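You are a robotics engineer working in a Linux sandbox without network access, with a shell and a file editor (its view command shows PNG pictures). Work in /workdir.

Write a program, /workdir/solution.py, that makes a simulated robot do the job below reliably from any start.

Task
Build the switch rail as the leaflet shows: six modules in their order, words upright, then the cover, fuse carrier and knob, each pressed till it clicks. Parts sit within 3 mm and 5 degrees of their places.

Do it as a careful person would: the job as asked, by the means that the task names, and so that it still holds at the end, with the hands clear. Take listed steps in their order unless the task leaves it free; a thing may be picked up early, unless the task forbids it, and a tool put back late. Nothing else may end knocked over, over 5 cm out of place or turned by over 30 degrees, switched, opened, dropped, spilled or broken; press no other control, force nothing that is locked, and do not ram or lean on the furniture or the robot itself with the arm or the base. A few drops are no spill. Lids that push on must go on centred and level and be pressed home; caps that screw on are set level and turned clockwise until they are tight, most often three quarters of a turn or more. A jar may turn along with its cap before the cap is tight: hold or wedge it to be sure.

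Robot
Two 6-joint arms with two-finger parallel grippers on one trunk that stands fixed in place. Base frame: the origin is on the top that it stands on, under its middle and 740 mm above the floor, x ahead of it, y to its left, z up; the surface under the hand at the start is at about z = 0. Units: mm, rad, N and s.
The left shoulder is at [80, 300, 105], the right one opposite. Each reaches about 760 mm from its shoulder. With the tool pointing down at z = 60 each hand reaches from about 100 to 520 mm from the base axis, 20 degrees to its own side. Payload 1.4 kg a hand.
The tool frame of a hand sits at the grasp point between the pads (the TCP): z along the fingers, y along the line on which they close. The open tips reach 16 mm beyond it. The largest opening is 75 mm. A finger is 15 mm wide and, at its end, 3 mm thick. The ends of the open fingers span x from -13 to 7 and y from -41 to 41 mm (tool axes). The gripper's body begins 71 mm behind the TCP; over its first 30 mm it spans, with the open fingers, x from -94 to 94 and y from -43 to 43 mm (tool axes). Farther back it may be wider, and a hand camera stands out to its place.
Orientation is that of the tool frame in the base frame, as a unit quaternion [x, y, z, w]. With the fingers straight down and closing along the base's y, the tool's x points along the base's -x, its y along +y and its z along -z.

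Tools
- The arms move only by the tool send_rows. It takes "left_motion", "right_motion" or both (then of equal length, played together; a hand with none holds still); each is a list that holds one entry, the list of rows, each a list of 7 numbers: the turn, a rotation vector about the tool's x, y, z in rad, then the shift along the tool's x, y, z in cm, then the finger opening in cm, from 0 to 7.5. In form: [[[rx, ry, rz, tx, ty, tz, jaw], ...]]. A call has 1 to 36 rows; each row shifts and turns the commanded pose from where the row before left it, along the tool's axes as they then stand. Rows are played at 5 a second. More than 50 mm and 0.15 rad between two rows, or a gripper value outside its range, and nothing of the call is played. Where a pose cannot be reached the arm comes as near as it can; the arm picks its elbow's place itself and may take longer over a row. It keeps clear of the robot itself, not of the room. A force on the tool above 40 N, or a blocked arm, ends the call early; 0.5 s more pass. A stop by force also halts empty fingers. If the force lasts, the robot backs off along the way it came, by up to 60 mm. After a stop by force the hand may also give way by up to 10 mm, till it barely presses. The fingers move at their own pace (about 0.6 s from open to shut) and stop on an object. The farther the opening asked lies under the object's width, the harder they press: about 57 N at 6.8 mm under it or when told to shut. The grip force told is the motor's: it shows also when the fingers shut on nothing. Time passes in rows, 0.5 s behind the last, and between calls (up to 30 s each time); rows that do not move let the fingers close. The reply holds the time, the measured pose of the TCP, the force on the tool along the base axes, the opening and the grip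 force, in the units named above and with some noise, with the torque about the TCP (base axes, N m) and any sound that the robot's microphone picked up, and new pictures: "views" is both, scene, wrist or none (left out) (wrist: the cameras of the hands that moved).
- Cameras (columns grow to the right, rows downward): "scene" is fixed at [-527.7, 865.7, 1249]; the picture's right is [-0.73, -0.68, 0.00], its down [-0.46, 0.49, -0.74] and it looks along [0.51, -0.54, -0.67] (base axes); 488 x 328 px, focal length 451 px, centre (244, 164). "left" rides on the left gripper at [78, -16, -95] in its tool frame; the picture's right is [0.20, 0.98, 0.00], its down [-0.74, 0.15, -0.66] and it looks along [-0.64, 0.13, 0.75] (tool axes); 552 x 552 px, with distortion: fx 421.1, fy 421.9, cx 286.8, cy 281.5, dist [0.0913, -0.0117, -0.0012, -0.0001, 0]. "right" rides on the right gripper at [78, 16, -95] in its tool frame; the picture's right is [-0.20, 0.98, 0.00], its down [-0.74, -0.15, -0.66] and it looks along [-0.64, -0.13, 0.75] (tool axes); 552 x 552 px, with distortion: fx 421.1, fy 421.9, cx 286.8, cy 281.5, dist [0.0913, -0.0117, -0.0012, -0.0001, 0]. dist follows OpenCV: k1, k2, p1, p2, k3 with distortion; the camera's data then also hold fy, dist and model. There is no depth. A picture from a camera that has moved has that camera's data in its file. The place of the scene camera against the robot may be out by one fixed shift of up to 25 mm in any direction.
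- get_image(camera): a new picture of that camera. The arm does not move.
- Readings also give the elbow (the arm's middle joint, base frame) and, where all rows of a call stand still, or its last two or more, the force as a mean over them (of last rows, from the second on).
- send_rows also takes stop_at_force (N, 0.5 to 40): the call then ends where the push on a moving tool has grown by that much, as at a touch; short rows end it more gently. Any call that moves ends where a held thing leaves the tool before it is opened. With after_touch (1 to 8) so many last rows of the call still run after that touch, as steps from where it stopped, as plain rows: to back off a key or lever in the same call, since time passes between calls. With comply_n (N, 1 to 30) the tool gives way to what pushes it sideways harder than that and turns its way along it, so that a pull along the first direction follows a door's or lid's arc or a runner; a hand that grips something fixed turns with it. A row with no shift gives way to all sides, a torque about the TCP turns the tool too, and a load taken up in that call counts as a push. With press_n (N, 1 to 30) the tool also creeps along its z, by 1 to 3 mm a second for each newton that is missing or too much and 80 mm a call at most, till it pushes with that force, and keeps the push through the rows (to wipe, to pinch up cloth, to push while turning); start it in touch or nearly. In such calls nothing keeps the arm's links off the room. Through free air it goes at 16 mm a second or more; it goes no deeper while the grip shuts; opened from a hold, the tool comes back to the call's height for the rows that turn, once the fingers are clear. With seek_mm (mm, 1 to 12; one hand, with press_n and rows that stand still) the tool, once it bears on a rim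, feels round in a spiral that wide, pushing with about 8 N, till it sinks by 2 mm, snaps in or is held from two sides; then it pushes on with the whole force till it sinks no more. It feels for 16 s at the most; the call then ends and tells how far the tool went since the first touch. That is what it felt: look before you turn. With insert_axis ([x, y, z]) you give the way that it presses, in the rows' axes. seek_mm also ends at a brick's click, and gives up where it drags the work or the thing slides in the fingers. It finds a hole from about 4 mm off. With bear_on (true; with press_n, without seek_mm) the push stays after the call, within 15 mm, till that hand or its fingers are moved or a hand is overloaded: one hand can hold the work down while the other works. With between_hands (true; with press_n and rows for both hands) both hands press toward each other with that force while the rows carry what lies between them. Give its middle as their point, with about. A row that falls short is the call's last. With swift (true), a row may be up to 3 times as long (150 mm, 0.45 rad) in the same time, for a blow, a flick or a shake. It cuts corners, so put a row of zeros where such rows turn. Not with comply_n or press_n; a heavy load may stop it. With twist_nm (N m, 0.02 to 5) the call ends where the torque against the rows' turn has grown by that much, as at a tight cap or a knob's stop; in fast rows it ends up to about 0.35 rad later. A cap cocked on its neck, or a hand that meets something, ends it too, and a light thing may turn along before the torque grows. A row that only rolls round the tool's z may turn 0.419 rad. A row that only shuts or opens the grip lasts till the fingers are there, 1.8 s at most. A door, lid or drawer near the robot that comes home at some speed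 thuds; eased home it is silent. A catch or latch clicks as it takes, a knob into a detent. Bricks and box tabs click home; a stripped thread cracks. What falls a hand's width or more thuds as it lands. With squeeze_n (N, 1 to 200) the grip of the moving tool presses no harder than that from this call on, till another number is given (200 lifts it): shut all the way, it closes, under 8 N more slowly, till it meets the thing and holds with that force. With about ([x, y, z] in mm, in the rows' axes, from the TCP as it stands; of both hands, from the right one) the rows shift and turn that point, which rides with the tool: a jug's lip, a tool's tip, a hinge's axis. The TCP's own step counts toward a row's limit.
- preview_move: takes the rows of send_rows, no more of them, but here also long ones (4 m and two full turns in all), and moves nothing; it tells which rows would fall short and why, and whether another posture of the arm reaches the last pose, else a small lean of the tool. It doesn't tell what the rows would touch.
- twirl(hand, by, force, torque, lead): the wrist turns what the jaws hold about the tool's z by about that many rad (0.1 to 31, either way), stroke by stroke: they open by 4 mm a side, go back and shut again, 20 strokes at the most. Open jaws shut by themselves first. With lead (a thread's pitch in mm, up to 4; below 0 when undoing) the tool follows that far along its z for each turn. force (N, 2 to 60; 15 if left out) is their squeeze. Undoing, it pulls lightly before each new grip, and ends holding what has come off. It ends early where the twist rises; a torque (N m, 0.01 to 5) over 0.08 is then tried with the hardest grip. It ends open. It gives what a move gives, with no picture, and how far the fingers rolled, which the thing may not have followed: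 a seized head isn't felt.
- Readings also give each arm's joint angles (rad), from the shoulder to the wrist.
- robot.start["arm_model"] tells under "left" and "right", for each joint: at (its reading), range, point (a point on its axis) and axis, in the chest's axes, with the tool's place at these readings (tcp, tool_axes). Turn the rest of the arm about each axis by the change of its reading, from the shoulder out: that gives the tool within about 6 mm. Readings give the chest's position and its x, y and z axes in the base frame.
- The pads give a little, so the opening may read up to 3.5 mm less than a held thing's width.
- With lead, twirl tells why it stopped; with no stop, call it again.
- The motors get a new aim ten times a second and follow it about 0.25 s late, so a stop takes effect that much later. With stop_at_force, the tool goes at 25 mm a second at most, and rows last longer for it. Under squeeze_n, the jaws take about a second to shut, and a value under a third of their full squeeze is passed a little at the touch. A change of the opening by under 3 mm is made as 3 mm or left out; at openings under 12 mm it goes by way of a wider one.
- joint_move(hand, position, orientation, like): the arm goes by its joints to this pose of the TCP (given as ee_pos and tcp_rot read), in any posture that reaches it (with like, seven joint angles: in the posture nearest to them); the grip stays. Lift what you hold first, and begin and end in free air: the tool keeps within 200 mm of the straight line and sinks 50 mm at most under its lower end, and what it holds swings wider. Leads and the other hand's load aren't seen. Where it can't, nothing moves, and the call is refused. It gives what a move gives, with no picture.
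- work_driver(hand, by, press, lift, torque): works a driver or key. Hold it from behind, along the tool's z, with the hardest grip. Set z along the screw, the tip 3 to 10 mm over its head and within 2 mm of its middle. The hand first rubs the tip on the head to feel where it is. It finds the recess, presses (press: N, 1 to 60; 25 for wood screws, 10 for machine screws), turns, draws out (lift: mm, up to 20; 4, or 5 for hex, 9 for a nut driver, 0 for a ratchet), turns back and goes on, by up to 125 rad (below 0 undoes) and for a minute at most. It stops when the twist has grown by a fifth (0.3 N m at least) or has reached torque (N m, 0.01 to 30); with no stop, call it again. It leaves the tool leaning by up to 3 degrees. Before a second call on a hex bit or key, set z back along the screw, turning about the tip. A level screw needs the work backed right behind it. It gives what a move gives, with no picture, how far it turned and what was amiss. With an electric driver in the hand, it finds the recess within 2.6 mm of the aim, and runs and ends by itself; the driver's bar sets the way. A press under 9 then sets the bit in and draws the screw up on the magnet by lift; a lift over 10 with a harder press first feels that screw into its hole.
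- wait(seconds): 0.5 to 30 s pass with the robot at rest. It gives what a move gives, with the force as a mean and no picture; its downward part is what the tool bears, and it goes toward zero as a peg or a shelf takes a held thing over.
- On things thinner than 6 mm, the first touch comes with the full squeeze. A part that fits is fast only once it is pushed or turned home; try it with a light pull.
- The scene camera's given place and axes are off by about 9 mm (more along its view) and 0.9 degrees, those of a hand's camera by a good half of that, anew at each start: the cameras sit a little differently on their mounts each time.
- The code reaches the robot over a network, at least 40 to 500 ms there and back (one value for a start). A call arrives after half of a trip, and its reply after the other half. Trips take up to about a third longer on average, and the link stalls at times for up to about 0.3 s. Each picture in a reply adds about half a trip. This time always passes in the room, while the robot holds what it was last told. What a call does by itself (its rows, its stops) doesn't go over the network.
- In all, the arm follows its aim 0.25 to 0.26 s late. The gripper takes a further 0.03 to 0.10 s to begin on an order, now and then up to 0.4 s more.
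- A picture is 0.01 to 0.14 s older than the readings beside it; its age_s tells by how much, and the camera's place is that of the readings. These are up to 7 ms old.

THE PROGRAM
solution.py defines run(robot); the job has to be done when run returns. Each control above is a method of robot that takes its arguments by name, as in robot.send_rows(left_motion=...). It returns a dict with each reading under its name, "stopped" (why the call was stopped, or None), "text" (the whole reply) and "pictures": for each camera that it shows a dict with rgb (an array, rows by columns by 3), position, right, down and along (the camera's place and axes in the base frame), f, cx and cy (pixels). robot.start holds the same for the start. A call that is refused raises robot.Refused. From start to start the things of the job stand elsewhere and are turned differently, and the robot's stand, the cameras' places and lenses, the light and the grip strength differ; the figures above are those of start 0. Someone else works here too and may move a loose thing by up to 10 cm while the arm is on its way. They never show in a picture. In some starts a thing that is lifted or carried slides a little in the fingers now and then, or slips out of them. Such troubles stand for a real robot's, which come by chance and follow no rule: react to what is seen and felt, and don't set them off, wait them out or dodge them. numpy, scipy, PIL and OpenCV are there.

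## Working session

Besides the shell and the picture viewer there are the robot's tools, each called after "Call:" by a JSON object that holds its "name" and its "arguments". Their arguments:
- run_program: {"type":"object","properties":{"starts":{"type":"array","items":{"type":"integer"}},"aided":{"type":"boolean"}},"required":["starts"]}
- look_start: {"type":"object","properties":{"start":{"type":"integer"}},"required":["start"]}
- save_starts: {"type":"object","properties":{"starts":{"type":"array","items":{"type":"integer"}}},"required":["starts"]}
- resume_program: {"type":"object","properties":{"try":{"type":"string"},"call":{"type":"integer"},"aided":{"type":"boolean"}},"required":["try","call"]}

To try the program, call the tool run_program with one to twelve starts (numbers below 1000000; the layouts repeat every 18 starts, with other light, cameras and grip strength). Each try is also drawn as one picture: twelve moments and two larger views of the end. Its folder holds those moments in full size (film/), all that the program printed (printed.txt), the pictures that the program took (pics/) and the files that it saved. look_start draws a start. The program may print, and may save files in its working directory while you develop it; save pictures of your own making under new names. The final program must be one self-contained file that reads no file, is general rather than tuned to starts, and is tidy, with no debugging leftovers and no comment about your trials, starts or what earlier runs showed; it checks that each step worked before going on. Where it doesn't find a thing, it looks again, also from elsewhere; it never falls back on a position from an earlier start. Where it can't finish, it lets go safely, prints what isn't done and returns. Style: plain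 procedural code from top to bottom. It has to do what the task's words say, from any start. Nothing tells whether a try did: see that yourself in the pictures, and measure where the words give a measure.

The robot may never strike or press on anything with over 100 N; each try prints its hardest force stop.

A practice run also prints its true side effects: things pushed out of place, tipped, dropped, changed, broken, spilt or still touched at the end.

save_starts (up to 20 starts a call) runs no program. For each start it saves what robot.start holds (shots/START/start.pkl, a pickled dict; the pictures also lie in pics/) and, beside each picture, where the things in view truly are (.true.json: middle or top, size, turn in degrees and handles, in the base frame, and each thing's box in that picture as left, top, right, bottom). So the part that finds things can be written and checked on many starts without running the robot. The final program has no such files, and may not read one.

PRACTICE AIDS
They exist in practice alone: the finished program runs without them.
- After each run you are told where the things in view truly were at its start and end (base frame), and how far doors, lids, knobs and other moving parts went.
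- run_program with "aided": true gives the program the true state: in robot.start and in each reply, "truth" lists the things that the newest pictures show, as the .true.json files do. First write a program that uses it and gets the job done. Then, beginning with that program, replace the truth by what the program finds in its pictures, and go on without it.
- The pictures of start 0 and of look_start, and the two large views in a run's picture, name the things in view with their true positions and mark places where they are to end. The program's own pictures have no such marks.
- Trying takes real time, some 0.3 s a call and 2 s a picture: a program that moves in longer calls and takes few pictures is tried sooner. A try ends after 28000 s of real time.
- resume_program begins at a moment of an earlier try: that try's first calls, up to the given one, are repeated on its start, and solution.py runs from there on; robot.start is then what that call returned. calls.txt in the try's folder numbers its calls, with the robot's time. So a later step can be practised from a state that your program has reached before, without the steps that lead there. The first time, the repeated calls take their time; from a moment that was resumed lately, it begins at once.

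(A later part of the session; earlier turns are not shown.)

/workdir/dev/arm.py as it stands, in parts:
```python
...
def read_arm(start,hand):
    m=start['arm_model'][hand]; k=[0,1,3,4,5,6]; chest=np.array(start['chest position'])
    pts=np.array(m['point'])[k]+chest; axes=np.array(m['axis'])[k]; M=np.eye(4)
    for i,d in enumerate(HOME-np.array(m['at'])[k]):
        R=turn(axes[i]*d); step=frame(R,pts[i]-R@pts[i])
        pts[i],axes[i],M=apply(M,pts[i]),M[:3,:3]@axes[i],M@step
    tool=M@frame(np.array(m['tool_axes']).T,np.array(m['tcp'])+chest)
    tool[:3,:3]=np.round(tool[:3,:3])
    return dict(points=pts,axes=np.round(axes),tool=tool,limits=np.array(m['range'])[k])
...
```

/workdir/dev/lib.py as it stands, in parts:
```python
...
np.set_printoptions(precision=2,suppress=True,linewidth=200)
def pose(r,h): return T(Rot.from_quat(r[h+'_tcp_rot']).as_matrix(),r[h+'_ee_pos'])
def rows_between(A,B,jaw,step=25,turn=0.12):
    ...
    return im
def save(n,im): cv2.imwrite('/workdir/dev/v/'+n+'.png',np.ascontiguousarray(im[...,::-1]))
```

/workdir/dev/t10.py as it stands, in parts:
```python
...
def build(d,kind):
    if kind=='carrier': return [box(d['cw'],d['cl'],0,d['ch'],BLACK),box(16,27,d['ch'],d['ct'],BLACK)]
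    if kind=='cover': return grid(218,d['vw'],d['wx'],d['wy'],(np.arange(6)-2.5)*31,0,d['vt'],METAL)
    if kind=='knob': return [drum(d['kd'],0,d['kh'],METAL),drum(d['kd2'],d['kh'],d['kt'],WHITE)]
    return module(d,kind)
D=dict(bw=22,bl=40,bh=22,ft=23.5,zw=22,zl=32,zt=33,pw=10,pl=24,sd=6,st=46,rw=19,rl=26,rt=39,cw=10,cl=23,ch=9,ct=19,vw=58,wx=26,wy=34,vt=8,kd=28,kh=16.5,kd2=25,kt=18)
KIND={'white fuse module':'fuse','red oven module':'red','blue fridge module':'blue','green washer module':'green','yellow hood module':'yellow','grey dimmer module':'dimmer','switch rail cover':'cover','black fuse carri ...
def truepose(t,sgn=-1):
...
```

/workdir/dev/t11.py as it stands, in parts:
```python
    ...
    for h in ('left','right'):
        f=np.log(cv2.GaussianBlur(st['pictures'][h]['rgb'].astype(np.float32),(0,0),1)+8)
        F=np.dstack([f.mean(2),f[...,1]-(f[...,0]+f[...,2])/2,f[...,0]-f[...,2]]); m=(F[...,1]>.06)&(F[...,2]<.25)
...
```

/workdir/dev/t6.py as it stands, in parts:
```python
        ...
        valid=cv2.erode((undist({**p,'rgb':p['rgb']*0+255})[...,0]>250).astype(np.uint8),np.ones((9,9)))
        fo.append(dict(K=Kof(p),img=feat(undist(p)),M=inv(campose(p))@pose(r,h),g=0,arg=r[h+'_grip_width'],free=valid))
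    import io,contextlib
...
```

```bash
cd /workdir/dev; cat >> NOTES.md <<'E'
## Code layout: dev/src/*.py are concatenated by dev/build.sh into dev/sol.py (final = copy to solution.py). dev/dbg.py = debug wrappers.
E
mkdir -p src; cat > build.sh <<'E'
#!/bin/bash
cd /workdir/dev; cat src/[0-9]*.py > sol.py
E
chmod +x build.sh
cat > src/1_shapes.py <<'E'
"""Builds the appliance switch rail: six modules, the cover, the fuse carrier and the knob.

The hand cameras are calibrated on the fingers and the arms on the rail. Every part is found by
fitting its shape to the pictures, regrasped on the mat until it can be taken from above the right
way round, steered into its seat by sight and pressed till it clicks. Units: mm, rad and N.
"""
import cv2
import numpy as np
from scipy.spatial import cKDTree
from scipy.spatial.transform import Rotation

DEG = np.pi / 180
HANDS = ("left", "right")
OTHER = {"left": "right", "right": "left"}
DOWN = np.diag([-1.0, 1.0, -1.0])


class Setback(Exception):
    """A step did not work out; the caller looks again and plans anew."""


# ---------------------------------------------------------------- poses

def spin(axis, angle):
    """Rotation matrices about the x (0), y (1) or z (2) axis."""
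    angle = np.asarray(angle, float)
    i, j = (axis + 1) % 3, (axis + 2) % 3
    R = np.zeros(angle.shape + (3, 3))
    R[..., axis, axis] = 1
    R[..., i, i] = R[..., j, j] = np.cos(angle)
    R[..., j, i], R[..., i, j] = np.sin(angle), -np.sin(angle)
    return R


def turn(vector):
    return Rotation.from_rotvec(vector).as_matrix()


def rotvec(R):
    return Rotation.from_matrix(R).as_rotvec()


def frame(R=np.eye(3), p=(0, 0, 0)):
    R, p = np.asarray(R), np.asarray(p)
    M = np.zeros(np.broadcast_shapes(R.shape[:-2], p.shape[:-1]) + (4, 4))
    M[..., :3, :3], M[..., :3, 3], M[..., 3, 3] = R, p, 1
    return M


def shift(x=0, y=0, z=0):
    return frame(p=(x, y, z))


def inv(M):
    return np.linalg.inv(M)


def apply(M, points):
    """The points (n, 3) as moved by one pose or by each of many."""
    points = np.asarray(points, float)
    if points.ndim == 1:
        return M[..., :3, :3] @ points + M[..., :3, 3]
    return points @ np.swapaxes(M[..., :3, :3], -1, -2) + M[..., None, :3, 3]


def nudge(M, step, pivot):
    """M shifted by step[:3] and turned by step[3:] about the pivot."""
    R = turn(step[3:])
    return frame(R, pivot - R @ pivot + step[:3]) @ M


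def offset(A, B, at=(0, 0, 0)):
    """The shift (of their own point `at`) and the turn that take pose A to pose B."""
    return np.r_[apply(B, at) - apply(A, at), rotvec(B[:3, :3] @ A[:3, :3].T)]


def size(vector):
    return float(np.linalg.norm(vector))


# ---------------------------------------------------------------- shapes

(MAT, BLACK, WHITE, GREY, RED, BLUE, GREEN, YELLOW, WOOD, CARD, ORANGE, SLATE, PAPER, METAL,
 MIRROR) = range(15)

# Mean and spread of log brightness, greenness and warmth, each against the mat's.
PAINTS = np.array([
    [[-0.15, 0.000, 0.00], [0.45, 0.022, 0.045]],
    [[-1.10, -0.100, -0.01], [0.45, 0.050, 0.075]],
    [[0.25, -0.107, 0.035], [0.40, 0.026, 0.055]],
    [[-0.15, -0.112, -0.02], [0.35, 0.026, 0.055]],
    [[-0.60, -0.480, 0.95], [0.45, 0.140, 0.300]],
    [[-0.45, -0.170, -0.80], [0.45, 0.060, 0.260]],
    [[-0.40, 0.450, -0.18], [0.45, 0.170, 0.130]],
    [[-0.35, 0.390, 1.40], [0.45, 0.140, 0.330]],
    [[-0.20, -0.047, 0.50], [0.45, 0.030, 0.100]],
    [[-0.25, -0.110, 0.68], [0.45, 0.040, 0.170]],
    [[-0.20, -0.200, 1.35], [0.45, 0.090, 0.300]],
    [[-0.30, -0.120, -0.04], [0.35, 0.026, 0.055]],
    [[0.15, -0.105, 0.08], [0.40, 0.028, 0.070]],
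    [[0.10, -0.112, 0.00], [0.85, 0.030, 0.060]],
    [[-0.30, -0.035, -0.01], [0.65, 0.055, 0.065]]], np.float32)


def solid(low, high, paint, side=None):
    """The convex piece between two matching flat outlines."""
    low, high = np.array(low, float), np.array(high, float)
    corners = np.vstack([low, high])
    cap = np.cross(low[1] - low[0], low[2] - low[1])
    normals = np.vstack([np.cross(np.roll(low, -1, 0) - low, high - low), cap, cap])
    anchors = np.vstack([low, high[0], low[0]])
    outward = np.sign(((anchors - corners.mean(0)) * normals).sum(1))
    normals *= (outward / np.linalg.norm(normals, axis=1))[:, None]
    return dict(corners=corners, normals=normals, offsets=(normals * anchors).sum(1),
                starts=np.vstack([low, high, low]),
                ends=np.vstack([np.roll(low, -1, 0), np.roll(high, -1, 0), high]),
                paints=np.array([paint if side is None else side] * len(low) + [paint] * 2))


def box(sx, sy, z0, z1, paint, side=None, x=0, y=0):
    outline = np.array([[-1, -1, 0], [1, -1, 0], [1, 1, 0], [-1, 1, 0]]) * [sx / 2, sy / 2, 0]
    return solid(outline + [x, y, z0], outline + [x, y, z1], paint, side)


def drum(d0, d1, z0, z1, paint, side=None, sides=20):
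    ring = spin(2, np.arange(sides) * 2 * np.pi / sides)[:, :, 0] / 2
    return solid(ring * d0 + [0, 0, z0], ring * d1 + [0, 0, z1], paint, side)


def pierced(sx, sy, hx, hy, places, z0, z1, paint, side=None):
    """A slab with a row of hx by hy holes."""
    bounds = np.r_[-sx / 2, np.add.outer(places, [-hx / 2, hx / 2]).ravel(), sx / 2].reshape(-1, 2)
    return ([box(sx, (sy - hy) / 2, z0, z1, paint, side, y=s * (sy + hy) / 4) for s in (-1, 1)]
            + [box(b - a, hy, z0, z1, paint, side, x=(a + b) / 2) for a, b in bounds])


def moved(pieces, M):
    out = []
    for piece in pieces:
        normals = piece["normals"] @ M[:3, :3].T
        out.append(dict(piece, normals=normals, offsets=piece["offsets"] + normals @ M[:3, 3],
                        **{key: apply(M, piece[key]) for key in ("corners", "starts", "ends")}))
    return out


def corners_of(pieces):
    return np.vstack([piece["corners"] for piece in pieces])


def middle_of(pieces):
    corners = corners_of(pieces)
    return (corners.min(0) + corners.max(0)) / 2


def module(paint, *top):
    """A module: x across it, y towards the top of its word, z up from its foot."""
    return [box(22, 40, 0, 22, BLACK), box(28, 46, 22, 24, paint), *top]


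def fingers(opening):
    """Both fingers in the tool frame, from their sections (z, x from, x to, inside, outside)."""
    sections = [(15.5, -5, 6, 0, 2.75), (0, -19.2, 5.9, 0.15, 5.65), (-11.3, -29.6, 5.9, 0.9, 7.65),
                (-50.7, -65, 5.9, 3.3, 24.5), (-68, -94, 5.9, 3.3, 25)]
    out = []
    for s in (-1, 1):
        rings = [[[x, s * (opening / 2 + y), z] for x, y in ((a, i), (b, i), (b, o), (a, o))]
                 for z, a, b, i, o in sections]
        out += [solid(low, high, BLACK) for low, high in zip(rings, rings[1:])]
    return out


BAYS = (np.arange(6) - 2.5) * 31
RAIL_TOP = 41.5
ROCKERS = {"red oven module": RED, "blue fridge module": BLUE,
           "green washer module": GREEN, "yellow hood module": YELLOW}
FUSE, DIMMER = "white fuse module", "grey dimmer module"
COVER, CARRIER, KNOB = "cover", "fuse carrier", "knob"
MODULES = [FUSE, *ROCKERS, DIMMER]
PARTS = [*MODULES, COVER, CARRIER, KNOB]

SHAPES = {
    FUSE: module(WHITE, *pierced(23, 31.5, 10.2, 24.7, [0], 24, 33, WHITE)),
    **{name: module(WHITE, box(23, 31.5, 24, 33, WHITE), box(18.7, 25.3, 33, 39, paint))
       for name, paint in ROCKERS.items()},
    DIMMER: module(GREY, box(23, 31.5, 24, 33, GREY), drum(6, 6, 33, 46, METAL, sides=8)),
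    COVER: pierced(218, 58, 26, 33.8, BAYS, 0, 8, METAL, MIRROR),
    CARRIER: [box(9.6, 24, 0, 9, BLACK), box(16, 27, 9, 19, BLACK)],
    KNOB: [drum(28, 28, 0, 16.5, METAL, MIRROR), drum(28, 25, 16.5, 18, METAL)],
    "rail": [*pierced(211.7, 51.9, 22.5, 40.5, BAYS, 11.3, RAIL_TOP, SLATE, BLACK),
             box(207, 47, 11.3, RAIL_TOP - 23, BLACK), box(283, 80, 0.5, 11.3, WOOD),
             *[box(10.8, 47.8, RAIL_TOP, RAIL_TOP + 2, SLATE, BLACK, x=x) for x in (-99.7, 99.7)],
             *[box(119.7, 12.6, 11.3, 21.3, WOOD, y=y) for y in (-32.7, 32.7)],
             *moved([drum(15, 20, 0, 22, ORANGE, sides=10)], frame(spin(1, 90 * DEG), (-128, 0, 27)))],
    "carton": [box(130, 360, 0, 60, CARD)],
    "leaflet": [solid([[-210, 0, 0], [210, 0, 0], [210, 195, 0], [-210, 195, 0]],
                      [[-210, 130, 265], [210, 130, 265], [210, 135, 265], [-210, 135, 265]], PAPER)],
}

# Where each part belongs in the rail's frame, whose x runs from the orange gland to the far end.
SEATS = {**{name: shift(x, 0, RAIL_TOP - 22) for name, x in zip(MODULES, BAYS)},
         COVER: shift(0, 0, RAIL_TOP + 2), CARRIER: shift(BAYS[0], 0, RAIL_TOP + 2),
         KNOB: shift(BAYS[5], 0, RAIL_TOP + 12)}


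def rests_of(name):
    """The poses in which a part can lie on the mat, upright first."""
    if name in MODULES:
        tilts = [(1, 0), (1, -82.3), (1, 82.3), (0, 82.3), (0, -82.3), (1, 133 if name == DIMMER else 180)]
    elif name == CARRIER:
        tilts = [(1, 0), (1, 90), (1, -90), (1, 70.5), (1, -70.5), (0, 90), (0, -90), (1, 180)]
    else:
        tilts = [(1, 0), (1, 180)] + [(1, 90)] * (name == KNOB)
    out = []
    for axis, angle in tilts:
        M = frame(spin(axis, angle * DEG))
        x, y, _ = apply(M, middle_of(SHAPES[name]))
        out.append(shift(-x, -y, -apply(M, corners_of(SHAPES[name]))[:, 2].min()) @ M)
    return np.array(out)


RESTS = {name: rests_of(name) for name in PARTS}
MIDDLES = {name: middle_of(pieces) for name, pieces in SHAPES.items()}


E
cat > src/2_arms.py <<'E'
# ---------------------------------------------------------------- arms

HOME = np.array([0, 0, np.pi / 2, np.pi / 2, np.pi / 2, 0])
JOINT_AXES = (2, 1, 1, 1, 0, 2)


def read_pose(reply, hand):
    return frame(Rotation.from_quat(reply[hand + "_tcp_rot"]).as_matrix(), reply[hand + "_ee_pos"])


def given_camera(picture):
    axes = np.c_[picture["right"], picture["down"], picture["along"]]
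    return frame(Rotation.from_matrix(axes).as_matrix(), picture["position"])


def read_arm(start, hand):
    """The arm's geometry at the HOME angles, with room for its calibration."""
    model, joints = start["arm_model"][hand], [0, 1, 3, 4, 5, 6]
    chest = np.array(start["chest position"])
    points, axes = np.array(model["point"])[joints] + chest, np.array(model["axis"])[joints]
    M = np.eye(4)
    for i, angle in enumerate(HOME - np.array(model["at"])[joints]):
        step = nudge(np.eye(4), np.r_[0, 0, 0, axes[i] * angle], points[i])
        points[i], axes[i], M = apply(M, points[i]), M[:3, :3] @ axes[i], M @ step
    mount = inv(read_pose(start, hand)) @ given_camera(start["pictures"][hand])
    return dict(points=points, signs=np.round(axes.sum(1)), limits=np.array(model["range"])[joints],
                tool=frame(DOWN, apply(M, np.array(model["tcp"]) + chest)), given_mount=mount,
                mount=mount, errors=np.zeros(12), jaw=75.0, mat=None, load=None)


def chain(arm, q):
    """The tool's pose and each joint's point and axis at the joint angles q."""
    M, points, axes = frame(p=np.zeros(q.shape[:-1] + (3,))), [], []
    for i, (point, axis, sign) in enumerate(zip(arm["points"], JOINT_AXES, arm["signs"])):
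        points.append(apply(M, point))
        axes.append(M[..., :3, axis] * sign)
        R = spin(axis, sign * (q[..., i] - HOME[i]))
        M = M @ frame(R, point - R @ point)
    return M @ arm["tool"], np.stack(points, -2), np.stack(axes, -2)


def solve(arm, G):
    """The joint angles for tool poses G, and how far from full stretch the arm is."""
    p = arm["points"]
    wrist = np.array([p[5, 0], p[0, 1], p[4, 2]])
    R = G[..., :3, :3] @ DOWN
    W = G[..., :3, 3] + R @ (wrist - arm["tool"][:3, 3]) - [p[0, 0], p[0, 1], 0]
    yaw = np.arctan2(W[..., 1], W[..., 0])
    R = spin(2, -yaw) @ R
    pitch, roll = np.arctan2(R[..., 0, 2], R[..., 2, 2]), np.arctan2(R[..., 1, 0], R[..., 1, 1])
    lean = -np.arcsin(np.clip(R[..., 1, 2], -1, 1))
    base, upper, fore, hand = (v[2] + 1j * v[0] for v in (p[1], p[2] - p[1], p[3] - p[2], wrist - p[3]))
    span = W[..., 2] + 1j * (np.hypot(W[..., 0], W[..., 1]) + p[0, 0]) - base - hand * np.exp(1j * pitch)
    bend = (abs(span) ** 2 - abs(upper) ** 2 - abs(fore) ** 2) / (2 * abs(upper) * abs(fore))
    elbow = np.arccos(np.clip(bend, -1, 1)) - np.angle(fore / upper)
    shoulder = np.angle(span / (upper + fore * np.exp(1j * elbow)))
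    angles = np.stack([yaw, shoulder, elbow, pitch - shoulder - elbow, lean, roll], -1)
    return HOME + arm["signs"] * angles, 2 * (1 - abs(bend))


def trim_of(arm):
    return frame(turn(arm["errors"][9:]), arm["errors"][6:9])


def true_tool(arm, q):
    """Where the tool really is when the motors read q."""
    return chain(arm, q + arm["errors"][:6])[0] @ trim_of(arm)


def reach(arm, G):
    """The motor angles that really put the tool at G, and their margin to the arm's limits."""
    q, slack = solve(arm, G @ inv(trim_of(arm)))
    q = q - arm["errors"][:6]
    return q, np.minimum(slack, np.minimum(q - arm["limits"][:, 0], arm["limits"][:, 1] - q).min(-1))


def angles_now(job, hand):
    return solve(job["arms"][hand], read_pose(job["reply"], hand))[0]


def tool_now(job, hand):
    return true_tool(job["arms"][hand], angles_now(job, hand))


def width_now(job, hand):
    return job["reply"][hand + "_grip_width"]


# ---------------------------------------------------------------- clearance

def hand_balls(opening):
    """Balls (x, y, z, radius) that cover the gripper, its camera and the wrist."""
    balls = []
    for z in (15.5, 11, 6, 0, -6, -12, -22, -32, -42, -52, -62):
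        back = np.interp(-z, [-15.5, 11.3, 50.7, 68], [-5, -29.6, -65, -94])
        thick = np.interp(-z, [-15.5, 11.3, 50.7], [2.75, 7.65, 24.5])
        balls += [(x, s * (opening / 2 + y), z, 0.07 * (15.5 - z)) for s in (-1, 1)
                  for x in (6, (6 + back) / 2, back) for y in ([thick] if z < 0 else [0, thick])]
    balls += [(x, y, -84, 22) for x in (-80, -50, -20, 8) for y in (-52, -18, 18, 52)]
    balls += [(86, y, -109, 26) for y in (-16, 16)]
    return np.array(balls + [(45, 0, -118, 24), (-55, 0, -125, 50), (-44, 0, -195, 85)])


def block(M, pieces):
    """The box round some pieces, as (pose, half sizes, rounding)."""
    corners = corners_of(pieces)
    return M @ frame(p=middle_of(pieces)), np.ptp(corners, axis=0) / 2, 0


def rod(a, b, radius):
    a, b = np.array(a, float), np.array(b, float)
    R = Rotation.align_vectors([b - a], [[0, 0, 1]])[0].as_matrix()
    return frame(R, (a + b) / 2), np.array([0, 0, size(b - a) / 2]), radius


def fixed_blocks(job):
    """The robot's mast and feet, the rail with what it holds, the cartons and the leaflet."""
    blocks = [rod((0, 0, -50), (0, 0, 400), 54)]
    for arm in job["arms"].values():
        x, y, _ = arm["points"][0]
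        blocks += [rod((x, y, -50), (x + 20, y, 115), 50), (shift(x, y), np.array([40, 102, 8]), 0)]
    if job["rail"] is not None:
        rail = SHAPES["rail"]
        groups = [rail[:9], rail[10:11], rail[13:15], rail[15:]]
        blocks += [block(job["rail"], pieces) for pieces in groups]
        blocks += [block(job["rail"] @ SEATS[name], SHAPES[name]) for name in job["seated"]]
    for kind, M in job["furniture"]:
        if kind == "leaflet":
            slope = frame(spin(0, -np.arctan2(130, 265)))
            blocks.append((M @ slope @ shift(0, 60, 130), np.array([213, 60, 170]), 0))
        else:
            blocks.append(block(M, SHAPES[kind]))
    return blocks


def part_blocks(job, but=None):
    return [block(M, SHAPES[name]) for name, M in job["loose"].items() if name != but]


def arm_blocks(job, hand):
    """An arm as an obstacle to the other one."""
    tool, joints, _ = chain(job["arms"][hand], angles_now(job, hand))
    return [rod(joints[1], joints[2], 50), rod(joints[2], joints[3], 50), rod(joints[3], joints[5], 70),
            (tool @ shift(0, 0, -60), np.array([105, 65, 75]), 0)]


def gaps(points, blocks):
    """The distance of each point from the nearest block, up to 150 mm."""
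    flat = points.reshape(-1, 3).astype(np.float32)
    out = np.full(len(flat), 150, np.float32)
    for M, half, rounding in blocks:
        local = np.abs((flat - M[:3, 3].astype(np.float32)) @ M[:3, :3].astype(np.float32))
        x, y, z = (local[:, i] - np.float32(half[i]) for i in range(3))
        outside = np.sqrt(np.maximum(x, 0) ** 2 + np.maximum(y, 0) ** 2 + np.maximum(z, 0) ** 2)
        out = np.minimum(out, outside + np.minimum(np.maximum(np.maximum(x, y), z), 0) - rounding)
    return out.reshape(points.shape[:-1])


def clearance(G, balls, blocks, floor=0):
    """For each tool pose, the smallest gap between the balls and the blocks or the mat."""
    points = apply(G, balls[:, :3])
    above = np.where(balls[:, 3] < 1.5, 150, points[..., 2] - floor)
    return (np.minimum(gaps(points, blocks), above) - balls[:, 3]).min(-1)


def own_gap(arm, q, G):
    """The gap between the gripper and its own upper arm."""
    joints = chain(arm, q)[1]
    a, d = joints[..., 1:2, :], joints[..., 2:3, :] - joints[..., 1:2, :]
    points = apply(G, [(86, 0, -109), (0, 55, -84), (0, -55, -84), (-80, 55, -84), (-80, -55, -84)]) - a
    along = np.clip((points * d).sum(-1, keepdims=True) / (d * d).sum(-1, keepdims=True), 0, 1)
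    return np.linalg.norm(points - along * d, axis=-1).min(-1) - 80


# ---------------------------------------------------------------- moves

def send(job, hand, rows, **options):
    """Plays rows, keeps the readings and notes clicks."""
    for first in range(0, len(rows), 36):
        part = [[float(v) for v in row] for row in rows[first:first + 36]]
        job["reply"] = job["robot"].send_rows(**{hand + "_motion": [part]}, **options)
        job["clicks"] += "click" in job["reply"]["text"].lower()
        if job["reply"]["stopped"]:
            break
    return job["reply"]


def still(job, hand, count):
    return [[0, 0, 0, 0, 0, 0, job["arms"][hand]["jaw"] / 10]] * count


def rows_through(job, hand, path, pace):
    """Rows from where the motors stand through the motor angles in path, pace mm at most each."""
    poses = chain(job["arms"][hand], np.array([angles_now(job, hand), *path]))[0]
    rows = []
    for A, B in zip(poses, poses[1:]):
        twist, step = rotvec(A[:3, :3].T @ B[:3, :3]), B[:3, 3] - A[:3, 3]
        count = int(max(size(twist) / 0.14, size(step) / pace)) + 1
        for i in range(count):
            R = A[:3, :3] @ turn(twist * i / count)
            rows.append([*twist / count, *R.T @ step / count / 10, job["arms"][hand]["jaw"] / 10])
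    return rows


def glide(job, hand, goal, pace=12, **options):
    """Moves the tool straight to a nearby pose; tells whether it got there without a stop."""
    arm = job["arms"][hand]
    q = np.clip(reach(arm, goal)[0], *arm["limits"].T)
    return not send(job, hand, rows_through(job, hand, [q], pace) + still(job, hand, 1), **options)["stopped"]


def set_jaw(job, hand, opening, **options):
    job["arms"][hand]["jaw"] = float(np.clip(opening, 0, 75))
    send(job, hand, still(job, hand, 3), **options)
    return width_now(job, hand)


def moving_balls(job, hand):
    """The gripper's balls, with those of the part that it holds."""
    balls, load = hand_balls(width_now(job, hand)), job["arms"][hand]["load"]
    if load is not None:
        points = apply(load["pose"], edge_samples(SHAPES[load["name"]], 25)[0])
        balls = np.vstack([balls, np.c_[points, np.full(len(points), 2.0)]])
    return balls


def route(job, hand, goal):
    """Motor angles along a clear way to the goal: the lowest arc, else by way of a posture nearer in."""
    arm = job["arms"][hand]
    blocks = fixed_blocks(job) + part_blocks(job) + arm_blocks(job, OTHER[hand])
    balls = np.vstack([moving_balls(job, hand), [(0, 0, 15, 4)]])
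    ends = [tool_now(job, hand), goal]
    first, last = angles_now(job, hand), reach(arm, goal)[0]
    within = lambda q: np.clip(q, arm["limits"][:, 0] + 0.02, arm["limits"][:, 1] - 0.02)
    raised = lambda z: [within(reach(arm, shift(z=max(0, z - G[2, 3])) @ G)[0]) for G in ends]
    choices = [[]] + [raised(z) for z in (60, 90, 120, 150, 180)]
    for z in (130, 180):
        a, b = raised(z)
        for share in (0.5, 0.2, 0.8):
            via = a + share * (b - a)
            choices += [[a, np.r_[via[0], shoulder, elbow, 1.25, np.pi / 2, via[5]], b]
                        for shoulder, elbow in ((0.0, 1.6), (-0.35, 1.85))]
    best, best_score = None, -np.inf
    for vias in choices:
        keys, path = [first, *vias, last], [first]
        for a, b in zip(keys, keys[1:]):
            count = int(np.abs((b - a) * [1, 1, 1, 0.6, 0.6, 0.5]).max() / 0.03) + 1
            path += [a + (b - a) * (i + 1) / count for i in range(count)]
        path = np.array(path)
        poses = true_tool(arm, path)
        room = np.minimum(clearance(poses, balls, blocks, job["floor"]), own_gap(arm, path, poses))
        from_ends = [np.abs(path - end).max(1) * 60 + gap - 1 for end, gap in ((first, room[0]), (last, room[-1]))]
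        score = (room - np.minimum(np.minimum(*from_ends), 12)).min()
        if score > best_score:
            best, best_score = path, score
        if score >= 0:
            break
    if best_score < -7:
        raise Setback("no clear way for the %s hand" % hand)
    return [*best[2:-1:2], last]


def travel(job, hand, goal):
    """Moves the tool to the goal round everything that is known to be in the way."""
    rows = rows_through(job, hand, route(job, hand, goal), 40)
    stopped = send(job, hand, rows + still(job, hand, 1))["stopped"]
    miss = offset(tool_now(job, hand), goal)
    if stopped or size(miss[:3]) > 15 or size(miss[3:]) > 0.1:
        raise Setback("the %s hand did not get there (%s)" % (hand, stopped or "it fell short"))


def park(job, hand):
    """Folds an arm away on its own side."""
    arm = job["arms"][hand]
    q = np.array([-0.25, -0.2, 1.85, 1.25, np.pi / 2, 0])
    if np.abs(angles_now(job, hand) - q).max() > 0.1:
        travel(job, hand, true_tool(arm, q))


def make_way(job, hand):
    """Parks the other arm unless it stands well over on its own side."""
    other = OTHER[hand]
    if angles_now(job, other)[0] > 0.02:
        park(job, other)


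E
cat > src/3_vision.py <<'E'
# ---------------------------------------------------------------- pictures

def project(K, points):
    return points[..., :2] / points[..., 2:] * [K[0, 0], K[1, 1]] + K[:2, 2]


def rays(K, pixels):
    flat = (pixels - K[:2, 2]) / [K[0, 0], K[1, 1]]
    return np.concatenate([flat, np.ones(flat.shape[:-1] + (1,))], -1)


def sample(image, pixels):
    """The image at any pixel positions (rows, columns, 2); zero outside it."""
    pixels = np.clip(pixels, -1e4, 1e4).astype(np.float32)
    return cv2.remap(image, pixels[..., 0], pixels[..., 1], cv2.INTER_LINEAR)


def disc(radius):
    return cv2.getStructuringElement(cv2.MORPH_ELLIPSE, (2 * int(radius) + 1,) * 2)


def cast(pieces, origins, directions):
    """The depth, paint and normal of what each ray hits first (MAT where it hits nothing)."""
    count = len(directions)
    depth, paint, normal = np.full(count, np.inf), np.zeros(count, int), np.zeros((count, 3))
    origins, directions = np.atleast_2d(origins).T.astype(np.float32), directions.T.astype(np.float32)
    for piece in pieces:
        normals = piece["normals"].astype(np.float32)
        slope = normals @ directions + np.float32(1e-12)
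        t = (piece["offsets"].astype(np.float32)[:, None] - normals @ origins) / slope
        entries = np.where(slope < 0, t, -np.inf)
        entry = entries.max(0)
        hit = np.flatnonzero((entry < np.where(slope > 0, t, np.inf).min(0)) & (entry > 0) & (entry < depth))
        face = entries[:, hit].argmax(0)
        depth[hit], paint[hit], normal[hit] = entry[hit], piece["paints"][face], piece["normals"][face]
    return depth, paint, normal


def silhouette(view, pieces, M, grow=0):
    """The pixels that the pieces cover at the pose M in the camera's frame."""
    mask = np.zeros(view["rgb"].shape[:2], np.uint8)
    for piece in pieces:
        a, b = apply(M, piece["starts"]), apply(M, piece["ends"])
        cut = (a[:, 2] > 5) != (b[:, 2] > 5)
        crossings = a[cut] + (b - a)[cut] * (5 - a[cut, 2:]) / (b - a)[cut, 2:]
        points = np.vstack([a[a[:, 2] > 5], b[b[:, 2] > 5], crossings])
        if len(points) > 2:
            outline = cv2.convexHull(np.round(project(view["K"], points) * 8).astype(np.int32))
            cv2.fillConvexPoly(mask, outline, 1, shift=3)
    return (cv2.dilate(mask, disc(grow)) if grow else mask) > 0


def paint_scores(arm, rgb, free):
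    """How well each pixel (at half size) fits each paint: 0 for the best paint, down to -4."""
    logs = np.log(cv2.pyrDown(rgb.astype(np.float32)) + 8)
    colour = logs @ np.float32([[1 / 3, -0.5, 1], [1 / 3, 1, 0], [1 / 3, -0.5, -1]])
    pixels = colour[free[::2, ::2]]
    mat = pixels[(pixels[:, 1] > 0.06) & (pixels[:, 1] < 0.22) & (abs(pixels[:, 2] - 0.05) < 0.27)]
    if len(mat) > 3000 or arm["mat"] is None:
        arm["mat"] = np.median(mat if len(mat) else pixels, axis=0)
    colour = colour - arm["mat"]
    grain = np.clip(np.exp(-0.9 * (colour[..., :1] + 0.6)), 1, 2.5) ** np.float32([0, 1, 1])
    fits = np.array([-0.5 * (((colour - mean) / spread / grain) ** 2).sum(2) for mean, spread in PAINTS])
    return np.clip(fits - fits[:MIRROR].max(0), -4, 0).astype(np.float16)


def make_view(job, hand, picture):
    """A hand camera's picture, straightened, with what the fitting needs."""
    arm = job["arms"][hand]
    K = np.array([[picture["f"], 0, picture["cx"] - 0.5],
                  [0, picture.get("fy", picture["f"]), picture["cy"] - 0.5], [0, 0, 1]])
    straighten = lambda image: cv2.undistort(image, K, np.array(picture.get("dist", np.zeros(5)), float))
    rgb = straighten(picture["rgb"])
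    inside = cv2.erode(straighten(np.full(rgb.shape[:2], 255, np.uint8)), disc(4), borderValue=0) > 250
    roots = 16 * np.sqrt(cv2.GaussianBlur(rgb.astype(np.float32), (0, 0), 0.6) + 4)
    tones = roots @ np.float32([[1 / 3, -0.75, 0.8], [1 / 3, 1.5, 0], [1 / 3, -0.75, -0.8]])
    tones[..., 1:] = cv2.GaussianBlur(tones[..., 1:], (0, 0), 0.6)
    view = dict(hand=hand, K=K, rgb=rgb, tones=tones, inside=inside, opening=width_now(job, hand),
                q=solve(arm, given_camera(picture) @ inv(arm["given_mount"]))[0])
    gripper = fingers(view["opening"]) + [box(122, 160, -100, -62, BLACK, x=-39)]
    view["free"] = inside & ~silhouette(view, gripper, inv(arm["mount"]), 5)
    view["scores"] = paint_scores(arm, rgb, view["free"])
    return view


def look(job, hand):
    return make_view(job, hand, job["robot"].get_image(camera=hand)["pictures"][hand])


def camera_of(job, view):
    arm = job["arms"][view["hand"]]
    return true_tool(arm, view["q"]) @ arm["mount"]


def paint_gain(view, paint, free):
    """What each pixel gains from being taken for this paint rather than for the background."""
    scores = view["scores"]
    gain = scores[paint].astype(np.float32) - np.maximum(scores[MAT].astype(np.float32), -2)
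    return np.where(free[::2, ::2], gain, 0).astype(np.float32)


# ---------------------------------------------------------------- fitting shapes

def match(view, camera, pieces, poses, free, span, grain):
    """Slides each pose over the picture by up to span mm, in steps of grain mm, keeping its height.

    Returns (gain in square mm, pose) for each, the best first.
    """
    K, seen = view["K"], inv(camera) @ poses
    middles = apply(seen, middle_of(pieces))
    depth = middles[:, 2].mean()
    if depth < 40:
        return []
    stride, steps = grain * K[0, 0] / depth, int(span / grain)
    corners = apply(seen, corners_of(pieces)).reshape(-1, 3)
    pixels = project(K, np.c_[corners[:, :2], np.maximum(corners[:, 2], 20)])
    low = np.maximum(pixels.min(0), -steps * stride)
    counts = ((np.minimum(pixels.max(0), np.array(free.shape[::-1]) + steps * stride) - low) / stride + 2).astype(int)
    if counts.min() < 3:
        return []
    wide = low + stride * np.dstack(np.meshgrid(*[np.arange(-steps, n + steps) for n in counts]))
    beams = rays(K, wide[steps:steps + counts[1], steps:steps + counts[0]]).reshape(-1, 3)
    origins = np.repeat(inv(seen)[:, :3, 3], len(beams), axis=0)
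    drawn = cast(pieces, origins, (beams @ seen[:, :3, :3]).reshape(-1, 3))[1].reshape(-1, *counts[::-1])
    gains = {paint: sample(cv2.GaussianBlur(paint_gain(view, paint, free), (0, 0), stride / 6), wide / 2)
             for paint in np.unique(drawn) if paint != MAT}
    found = []
    for pose, middle, picture in zip(poses, middles, drawn):
        total = np.zeros((2 * steps + 1,) * 2, np.float32)
        for paint, gain in gains.items():
            total += cv2.matchTemplate(gain, (picture == paint).astype(np.float32), cv2.TM_CCORR)
        row, column = np.unravel_index(total.argmax(), total.shape)
        beam = camera[:3, :3] @ rays(K, project(K, middle) + (np.array([column, row]) - steps) * stride)
        old = apply(camera, middle)
        if beam[2] < -0.1:
            new = camera[:3, 3] + beam * (old[2] - camera[2, 3]) / beam[2]
            found.append((total.max() * grain ** 2, frame(p=new - old) @ pose))
    return sorted(found, key=lambda item: -item[0])


def edge_samples(pieces, spacing):
    """Points along all edges of the pieces, and the edges' directions there."""
    a, b = (np.vstack([piece[key] for piece in pieces]) for key in ("starts", "ends"))
    lengths = np.linalg.norm(b - a, axis=1)
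    counts = np.maximum(1, np.round(lengths / spacing)).astype(int)
    edge = np.repeat(np.arange(len(a)), counts)
    share = np.concatenate([(np.arange(n) + 0.5) / n for n in counts])
    return a[edge] + (b - a)[edge] * share[:, None], ((b - a) / lengths[:, None])[edge]


def visible_edges(view, pieces, M, points, directions, free, crowd, screens=()):
    """The edge points that show at the pose M: their numbers, pixels, normals and both paints.

    Creases within crowd pixels of a change of paint are left out, as they would be taken for it.
    """
    K, seen = view["K"], apply(M, points)
    index = np.flatnonzero(seen[:, 2] > 20)
    pixels = project(K, seen[index])
    shown = sample(free.astype(np.float32), pixels[None])[0] > 0.99 if len(index) else np.zeros(0, bool)
    index, pixels = index[shown], pixels[shown]
    along = project(K, seen[index] + 0.1 * directions[index] @ M[:3, :3].T) - pixels
    normals = np.c_[-along[:, 1], along[:, 0]] / (np.linalg.norm(along, axis=1)[:, None] + 1e-12)
    (d1, p1, n1), (d2, p2, n2) = (cast(pieces, inv(M)[:3, 3], rays(K, pixels + s * normals) @ M[:3, :3])
                                  for s in (-0.1, 0.1))
    near = np.minimum(d1, d2)
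    keep = abs(near - seen[index, 2]) < 0.6
    keep &= (p1 != p2) | (np.maximum(d1, d2) > near + 0.8) | ((n1 * n2).sum(1) < 0.8)
    keep &= cast(screens, np.zeros(3), rays(K, pixels))[0] > near - 1
    strong = keep & (p1 != p2)
    if strong.any():
        keep &= strong | (cKDTree(pixels[strong]).query(pixels)[0] > crowd)
    return index[keep], pixels[keep], normals[keep], p1[keep], p2[keep]


def find_edges(view, pixels, normals, before, after, span):
    """How far along its normal each edge lies in the picture, and how clear it is (0 to 1)."""
    steps = np.arange(-span - 1.5, span + 1.6, 0.5)
    line = pixels[:, None] + steps[:, None] * normals[:, None]
    profile = sum(sample(view["tones"], line + k * normals[:, None, ::-1] * [1, -1]) for k in (-1.5, 0, 1.5)) / 3
    slope, steps = profile[:, 3:] - profile[:, :-3], (steps[3:] + steps[:-3]) / 2
    strength = np.linalg.norm(slope, axis=2)
    expected = (PAINTS[after, 0] - PAINTS[before, 0]) / (PAINTS[after, 1] ** 2 + PAINTS[before, 1] ** 2)
    fitting = (slope * (expected * [1, 0.4, 0.8])[:, None]).sum(2) >= 0
    fitting |= (np.maximum(before, after) == MIRROR)[:, None]
    peak = (strength[:, 1:-1] >= strength[:, 2:]) & (strength[:, 1:-1] > strength[:, :-2]) & fitting[:, 1:-1]
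    merit = peak * np.sqrt(strength[:, 1:-1]) * np.exp(-0.5 * (steps[1:-1] / span) ** 2)
    row, best = np.arange(len(pixels)), merit.argmax(1) + 1
    a, b, c = strength[row, best - 1], strength[row, best], strength[row, best + 1]
    clear = np.clip((b - 3) / 8, 0, 1) * (merit.max(1) > 0)
    return np.where(clear > 0, steps[best] + 0.25 * (a - c) / np.minimum(a - 2 * b + c, -1e-6), span), clear


def fit_edges(sights, pose, pivot, slack, spans, spacing):
    """Refines a pose on the edges in some pictures; returns it and the share of edges that agree.

    Each sight is (view, camera, pieces, free pixels, pieces that may hide them). slack is how far
    the pose may be off, in mm and rad along the axes of the frame that it is given in.
    """
    samples = [edge_samples(sight[2], spacing) for sight in sights]
    prior, stiffness = pose, 1 / np.square(slack)
    for span in spans:
        found = []
        for (view, camera, pieces, free, screens), (points, directions) in zip(sights, samples):
            index, pixels, normals, before, after = visible_edges(
                view, pieces, inv(camera) @ pose, points, directions, free, span + 4, moved(screens, inv(camera)))
            if len(index) < 15:
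                return pose, 0.0
            away, clear = find_edges(view, pixels, normals, before, after, span)
            faint = (before == after) | ((np.maximum(before, after) == MIRROR) & (np.minimum(before, after) == MAT))
            found.append((view["K"], camera, points[index], normals, (pixels * normals).sum(1) + away, clear, faint))
        for _ in range(4):
            centre = apply(pose, pivot)
            H, g, agreeing, counted = np.diag(stiffness), stiffness * offset(pose, prior, pivot), 0, 0
            for K, camera, points, normals, target, clear, faint in found:
                placed = apply(pose, points)
                seen = apply(inv(camera), placed)
                miss = target - (project(K, seen) * normals).sum(1)
                pull = normals * [K[0, 0], K[1, 1]] / seen[:, 2:]
                pull = np.c_[pull, -(pull * seen[:, :2]).sum(1) / seen[:, 2]] @ camera[:3, :3].T
                J = np.c_[pull, np.cross(placed - centre, pull)]
                weight = clear / (1 + (4 * miss / span) ** 2) * 200 / max(len(miss), 100)
                H, g = H + J.T @ (J * weight[:, None]), g + J.T @ (weight * miss)
                worth = np.where(faint, 0.3, 1)
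                agreeing, counted = agreeing + (worth * (abs(miss) < 1.2) * (clear > 0.1)).sum(), counted + worth.sum()
            pose = nudge(pose, np.linalg.solve(H, g), centre)
    return pose, agreeing / counted


def paint_agreement(view, camera, pieces, pose, free):
    """The share of the shape that shows, and how well its paints fit there (0 to 1, the worst counting double)."""
    M = inv(camera) @ pose
    corners = apply(M, corners_of(pieces))
    if corners[:, 2].min() < 10:
        return 0.0, 0.0
    outline = project(view["K"], corners)
    pixels = np.dstack(np.meshgrid(*np.linspace(outline.min(0), outline.max(0), 60).T))
    paints = cast(pieces, inv(M)[:3, 3], rays(view["K"], pixels).reshape(-1, 3) @ M[:3, :3])[1].reshape(60, 60)
    shown = (paints != MAT) & (sample(free.astype(np.float32), pixels) > 0.5)
    if not shown.any():
        return 0.0, 0.0
    fits = [1 + sample(view["scores"][paint].astype(np.float32), pixels / 2)[shown & (paints == paint)] / 4
            for paint in np.unique(paints[shown])]
    worst = min(fit.mean() for fit in fits if len(fit) > 0.05 * shown.sum())
    return shown.sum() / (paints != MAT).sum(), (np.concatenate(fits).mean() + worst) / 2


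E
cat > src/4_survey.py <<'E'
# ---------------------------------------------------------------- calibration

LOOSE = np.array([20, 20, 20, 0.15, 0.15, 0.15])
ON_MAT = np.array([30, 30, 0.6, 0.008, 0.008, 1])
ERROR_SPREAD = np.r_[np.array([1.5, 1.5, 1.5, 3, 2, 4]) * DEG, [0.8] * 3, [0.3 * DEG] * 3]
SIGHT_SPREAD = np.r_[0.8, 0.8, 0.8, 0.25 * DEG, 0.25 * DEG, 0.2 * DEG]


def calibrate_camera(job, hand):
    """Finds where the camera really sits from the fingers' outlines at three openings."""
    arm = job["arms"][hand]
    for _ in range(3):
        sights = []
        for opening in (75, 45, 15):
            set_jaw(job, hand, opening)
            view = look(job, hand)
            rack = silhouette(view, [box(122, 160, -100, -52, BLACK, x=-39)], inv(arm["given_mount"]))
            sights.append((view, np.eye(4), fingers(view["opening"])[:3] + fingers(view["opening"])[4:7],
                           view["inside"] & ~rack, ()))
        fits = [fit_edges(sights, shift(z=depth) @ inv(arm["given_mount"]), np.array([78, 0, -95]),
                          np.array([6, 6, 8, 0.006, 0.006, 0.006]), (30, 20, 14, 8, 5, 3, 2), 1.5)
                for depth in (0, -8, 8)]
        pose, agreement = max(fits, key=lambda fit: fit[1])
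        if agreement > 0.5:
            arm["mount"] = inv(pose)
            return
        glide(job, hand, shift(x=-70) @ tool_now(job, hand))
    raise Setback("the %s camera does not show the fingers clearly" % hand)


def error_effects(arm, q, point):
    """How each of the arm's errors shifts and turns a thing seen at the point."""
    tool, joints, axes = chain(arm, q + arm["errors"][:6])
    R = tool[:3, :3]
    return np.block([[np.cross(axes, point - joints).T, R, np.cross(R.T, point - tool[:3, 3]).T],
                     [axes.T, np.zeros((3, 3)), R]])


def calibrate_arms(job):
    """Fits both arms' errors and the rail's place to all sightings of the rail."""
    arms, top = job["arms"], np.array([0, 0, RAIL_TOP])
    stiffness = 1 / np.r_[ERROR_SPREAD, ERROR_SPREAD, 1e3, 1e3, 10] ** 2
    for round_ in range(5):
        H = np.diag(stiffness)
        g = -stiffness * np.r_[arms["left"]["errors"], arms["right"]["errors"], 0, 0, 0]
        for sighting in job["sightings"]:
            first = 12 * HANDS.index(sighting["hand"])
            miss = offset(camera_of(job, sighting) @ sighting["rail"], job["rail"], top) / SIGHT_SPREAD
            J = np.zeros((6, 27))
            J[:, first:first + 12] = error_effects(arms[sighting["hand"]], sighting["q"], apply(job["rail"], top))
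            J[[0, 1, 5], [24, 25, 26]] = -1
            J /= SIGHT_SPREAD[:, None]
            weight = 1 / (1 + (miss @ miss) / 20) if round_ else 1
            H, g = H + weight * J.T @ J, g + weight * J.T @ miss
        step = np.linalg.solve(H, g)
        for i, hand in enumerate(HANDS):
            arms[hand]["errors"] = arms[hand]["errors"] + step[12 * i:12 * i + 12]
        job["rail"] = nudge(job["rail"], np.r_[step[24:26], 0, 0, 0, step[26]], job["rail"][:3, 3])
    job["doubt"] = np.linalg.inv(H)


def rail_pieces(job):
    return SHAPES["rail"] + [piece for name in job["seated"] for piece in moved(SHAPES[name], SEATS[name])]


def see_rail(job, view, free=None):
    """The rail's pose as this picture shows it, or None."""
    camera, pieces, top = camera_of(job, view), rail_pieces(job), np.array([0, 0, RAIL_TOP])
    free = view["free"] if free is None else free
    if sum(sighting["hand"] == view["hand"] for sighting in job["sightings"]) >= 4:
        starts, slack, spans = [job["rail"]], np.r_[2, 2, 2, [0.01] * 3], (10, 6, 4, 3, 2)
    else:
        turned = job["rail"] @ frame(spin(2, np.arange(-9, 10, 3) * DEG))
        starts = [pose for _, pose in match(view, camera, pieces, turned, free, 45, 3)[:3]]
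        slack, spans = LOOSE, (16, 12, 8, 6, 4, 3, 2)
    fits = [fit_edges([(view, camera, pieces, free, ())], pose, top, slack, spans, 4) for pose in starts]
    pose, agreement = max(fits, key=lambda fit: fit[1], default=(None, 0))
    return pose if agreement > 0.62 else None


def note_rail(job, view):
    """Adds a picture that shows much of the rail to the calibration."""
    camera = camera_of(job, view)
    if paint_agreement(view, camera, SHAPES["rail"][:9], job["rail"], view["free"])[0] < 0.55:
        return False
    pose = see_rail(job, view)
    if pose is not None:
        job["sightings"].append(dict(hand=view["hand"], q=view["q"], rail=inv(camera) @ pose))
        calibrate_arms(job)
    return pose is not None


def viewpoints(job, hand, target, distances):
    """Safe poses from which the camera sees the target: poses, motor angles and view directions."""
    arm = job["arms"][hand]
    yaw, tilt, roll, distance = (a.ravel() for a in np.meshgrid(
        np.arange(0, 360, 15) * DEG, np.arange(-42, 29, 10) * DEG, np.array([-20, 0, 20]) * DEG, distances))
    R = spin(2, yaw) @ DOWN @ spin(1, -tilt) @ spin(0, roll)
    beams = R @ (arm["mount"][:3, :3] @ [0, -0.25, 0.97])
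    G = frame(R, target - beams * distance[:, None] - R @ arm["mount"][:3, 3])
    q, margin = reach(arm, G)
    G, q, beams = G[margin > 0.08], q[margin > 0.08], beams[margin > 0.08]
    balls = np.vstack([moving_balls(job, hand), [(0, 0, 15, 4)]])
    blocks = fixed_blocks(job) + part_blocks(job) + arm_blocks(job, OTHER[hand])
    safe = np.minimum(clearance(G, balls, blocks, job["floor"]), own_gap(arm, q, G)) > 15
    if not job["furniture"]:
        safe &= (apply(G, balls[:, :3])[..., 0] + balls[:, 3]).max(1) < job["front"]
    return G[safe], q[safe], beams[safe]


def look_at(job, hand, target, distances=(200, 240, 280), avoid=()):
    """A picture of the target from as steeply above as is handy, not along the directions in avoid."""
    make_way(job, hand)
    G, q, beams = viewpoints(job, hand, np.asarray(target, float), distances)
    cost = 8 * (1 + beams[:, 2]) + 0.25 * np.abs(q - angles_now(job, hand)).sum(1) - G[:, 2, 3] / 150
    for direction in avoid:
        cost += 4 * (beams @ direction > 0.93)
    for i in np.argsort(cost)[:3]:
        try:
            travel(job, hand, G[i])
            return look(job, hand)
        except Setback:
            continue
    return None


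def study_rail(job, hand):
    """Looks at the rail from the postures that tell most about this arm's errors."""
    arm, first = job["arms"][hand], 12 * HANDS.index(hand)
    make_way(job, hand)
    tried, good = [], 0
    for _ in range(12):
        top = apply(job["rail"], [0, 0, RAIL_TOP])
        G, q, beams = viewpoints(job, hand, top, (210, 260, 310, 360))
        doubt = job["doubt"][first:first + 12, first:first + 12]
        effects = [error_effects(arm, angles, top) / SIGHT_SPREAD[:, None] for angles in q]
        worth = np.array([np.linalg.slogdet(np.eye(6) + J @ doubt @ J.T)[1] for J in effects])
        worth -= 4 * abs(G[:, :3, 0] @ job["rail"][:3, 0]) ** 4 + 20 * np.maximum(0, beams[:, 2] + 0.7)
        for angles in tried:
            worth -= 5 * (np.abs(q - angles).max(1) < 0.35)
        tried.append(q[worth.argmax()])
        try:
            travel(job, hand, G[worth.argmax()])
        except Setback:
            continue
        good += note_rail(job, look(job, hand))
        if good == 4:
            return
    if sum(sighting["hand"] == hand for sighting in job["sightings"]) < 3:
        raise Setback("the %s camera does not get a clear view of the rail" % hand)


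# ---------------------------------------------------------------- finding things

def unexplained(job, view, but=None):
    """The free pixels that belong to nothing known, apart from the part `but`."""
    M, known = inv(camera_of(job, view)), []
    for arm in job["arms"].values():
        x, y, _ = arm["points"][0]
        known += [box(84, 208, 0, 12, BLACK, x=x, y=y), box(110, 90, 0, 170, BLACK, x=x + 10, y=y)]
    known += [drum(104, 104, 0, 300, BLACK, sides=10)]
    if job["rail"] is not None:
        known += moved(rail_pieces(job), job["rail"])
    for name, pose in [*job["furniture"], *job["loose"].items()]:
        known += moved(SHAPES[name], pose) if name != but else []
    return view["free"] & ~silhouette(view, known, M, 4)


def find_large(job, views, name, yaws, area=lambda x, y: True):
    """The pose on the mat at which a large flat thing best fits all pictures, and how well it does."""
    grain = 3.0
    xs, ys = np.meshgrid(np.arange(-60, 800, grain), np.arange(-800, 800, grain))
    sights = [(view, inv(camera_of(job, view)), unexplained(job, view, name)) for view in views]
    half = int(np.linalg.norm(corners_of(SHAPES[name])[:, :2], axis=1).max() / grain) + 6
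    cells = grain * np.dstack([*np.meshgrid(*[np.arange(-half, half + 1)] * 2), np.full((2 * half + 1,) * 2, 400 / grain)])
    depth, paints, _ = cast(SHAPES[name], cells.reshape(-1, 3), np.tile([0, 0, -1.0], (cells[..., 0].size, 1)))
    heights, paints = (400 - depth).reshape(cells.shape[:2]), paints.reshape(cells.shape[:2])
    low = (paints != MAT) & (heights < 65)
    rim = (cv2.dilate(low.astype(np.uint8), disc(4)) > 0) & (paints == MAT)
    levels = np.where(low, np.round(np.maximum(heights, 0) / 10) * 10, 0)
    layers = []
    for level, paint in set(zip(levels[low | rim], paints[low | rim])):
        total, count = 0, 0.01
        for view, M, free in sights:
            seen = apply(M, np.dstack([xs, ys, np.full(xs.shape, level)]))
            pixels = project(view["K"], np.dstack([seen[..., :2], np.maximum(seen[..., 2], 1)]))
            shown = sample(free.astype(np.float32), pixels)
            total = total + shown * (1 + sample(view["scores"][paint].astype(np.float32), pixels / 2) / 2)
            count = count + shown
        layers.append(((total / count).astype(np.float32), ((low | rim) & (levels == level) & (paints == paint))))
    best = (-np.inf, None)
    for yaw in yaws:
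        rotation, fit = cv2.getRotationMatrix2D((half, half), -yaw / DEG, 1), np.zeros(xs.shape, np.float32)
        for scores, stencil in layers:
            stencil = cv2.warpAffine(stencil.astype(np.float32), rotation, stencil.shape)
            fit += cv2.filter2D(scores, -1, stencil, borderType=cv2.BORDER_CONSTANT)
        fit = np.where(area(xs, ys), fit / (low | rim).sum(), -np.inf)
        i = np.unravel_index(fit.argmax(), fit.shape)
        if fit[i] > best[0]:
            best = (fit[i], frame(spin(2, yaw), (xs[i], ys[i], 0)))
    return best[1], best[0]


def lying_poses(name, x, y):
    """The part's poses on the mat at a place, without those that look like another."""
    rests = {KNOB: [0, 2], CARRIER: [0, 1, 3, 5, 7], COVER: [0]}.get(name, [0, 1, 3, 5])
    poses = []
    for rest in RESTS[name][rests]:
        level = abs(rest[2, 2]) > 0.99
        yaws = [0] if level and name == KNOB else np.arange(0, 180 if level else 360, 12)
        poses += [frame(spin(2, yaw * DEG), (x, y, 0)) @ rest for yaw in yaws]
    return np.array(poses)


def refine(job, view, name, pose, slack=ON_MAT):
    """Fits a part's edges; returns its pose, how sure that is (0 to 1) and the share of it that shows."""
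    camera = camera_of(job, view)
    screens = moved(rail_pieces(job), job["rail"])
    screens += [piece for other, M in job["loose"].items() if other != name for piece in moved(SHAPES[other], M)]
    far = size(apply(pose, MIDDLES[name]) - camera[:3, 3])
    spans = [max(2, round(span * 200 / far)) for span in (7, 5, 3, 2, 1.5)]
    if name == KNOB and abs(pose[2, 2]) > 0.9:
        slack = np.r_[slack[:5], 0.001]
    pose, edges = fit_edges([(view, camera, SHAPES[name], view["free"], screens)], pose, MIDDLES[name],
                            slack, spans, 4 if name == COVER else 1.5)
    shown, paints = paint_agreement(view, camera, SHAPES[name], pose, view["free"])
    return pose, edges * paints, shown


def identify(job, view, names, place, free, span):
    """The part among the names that best explains the picture near a place: name, pose, sureness, share shown."""
    camera, found = camera_of(job, view), []
    for name in names:
        matches = match(view, camera, SHAPES[name], lying_poses(name, *place[:2]), free, span, 2)
        found += [(gain, name, pose) for gain, pose in matches[:3]]
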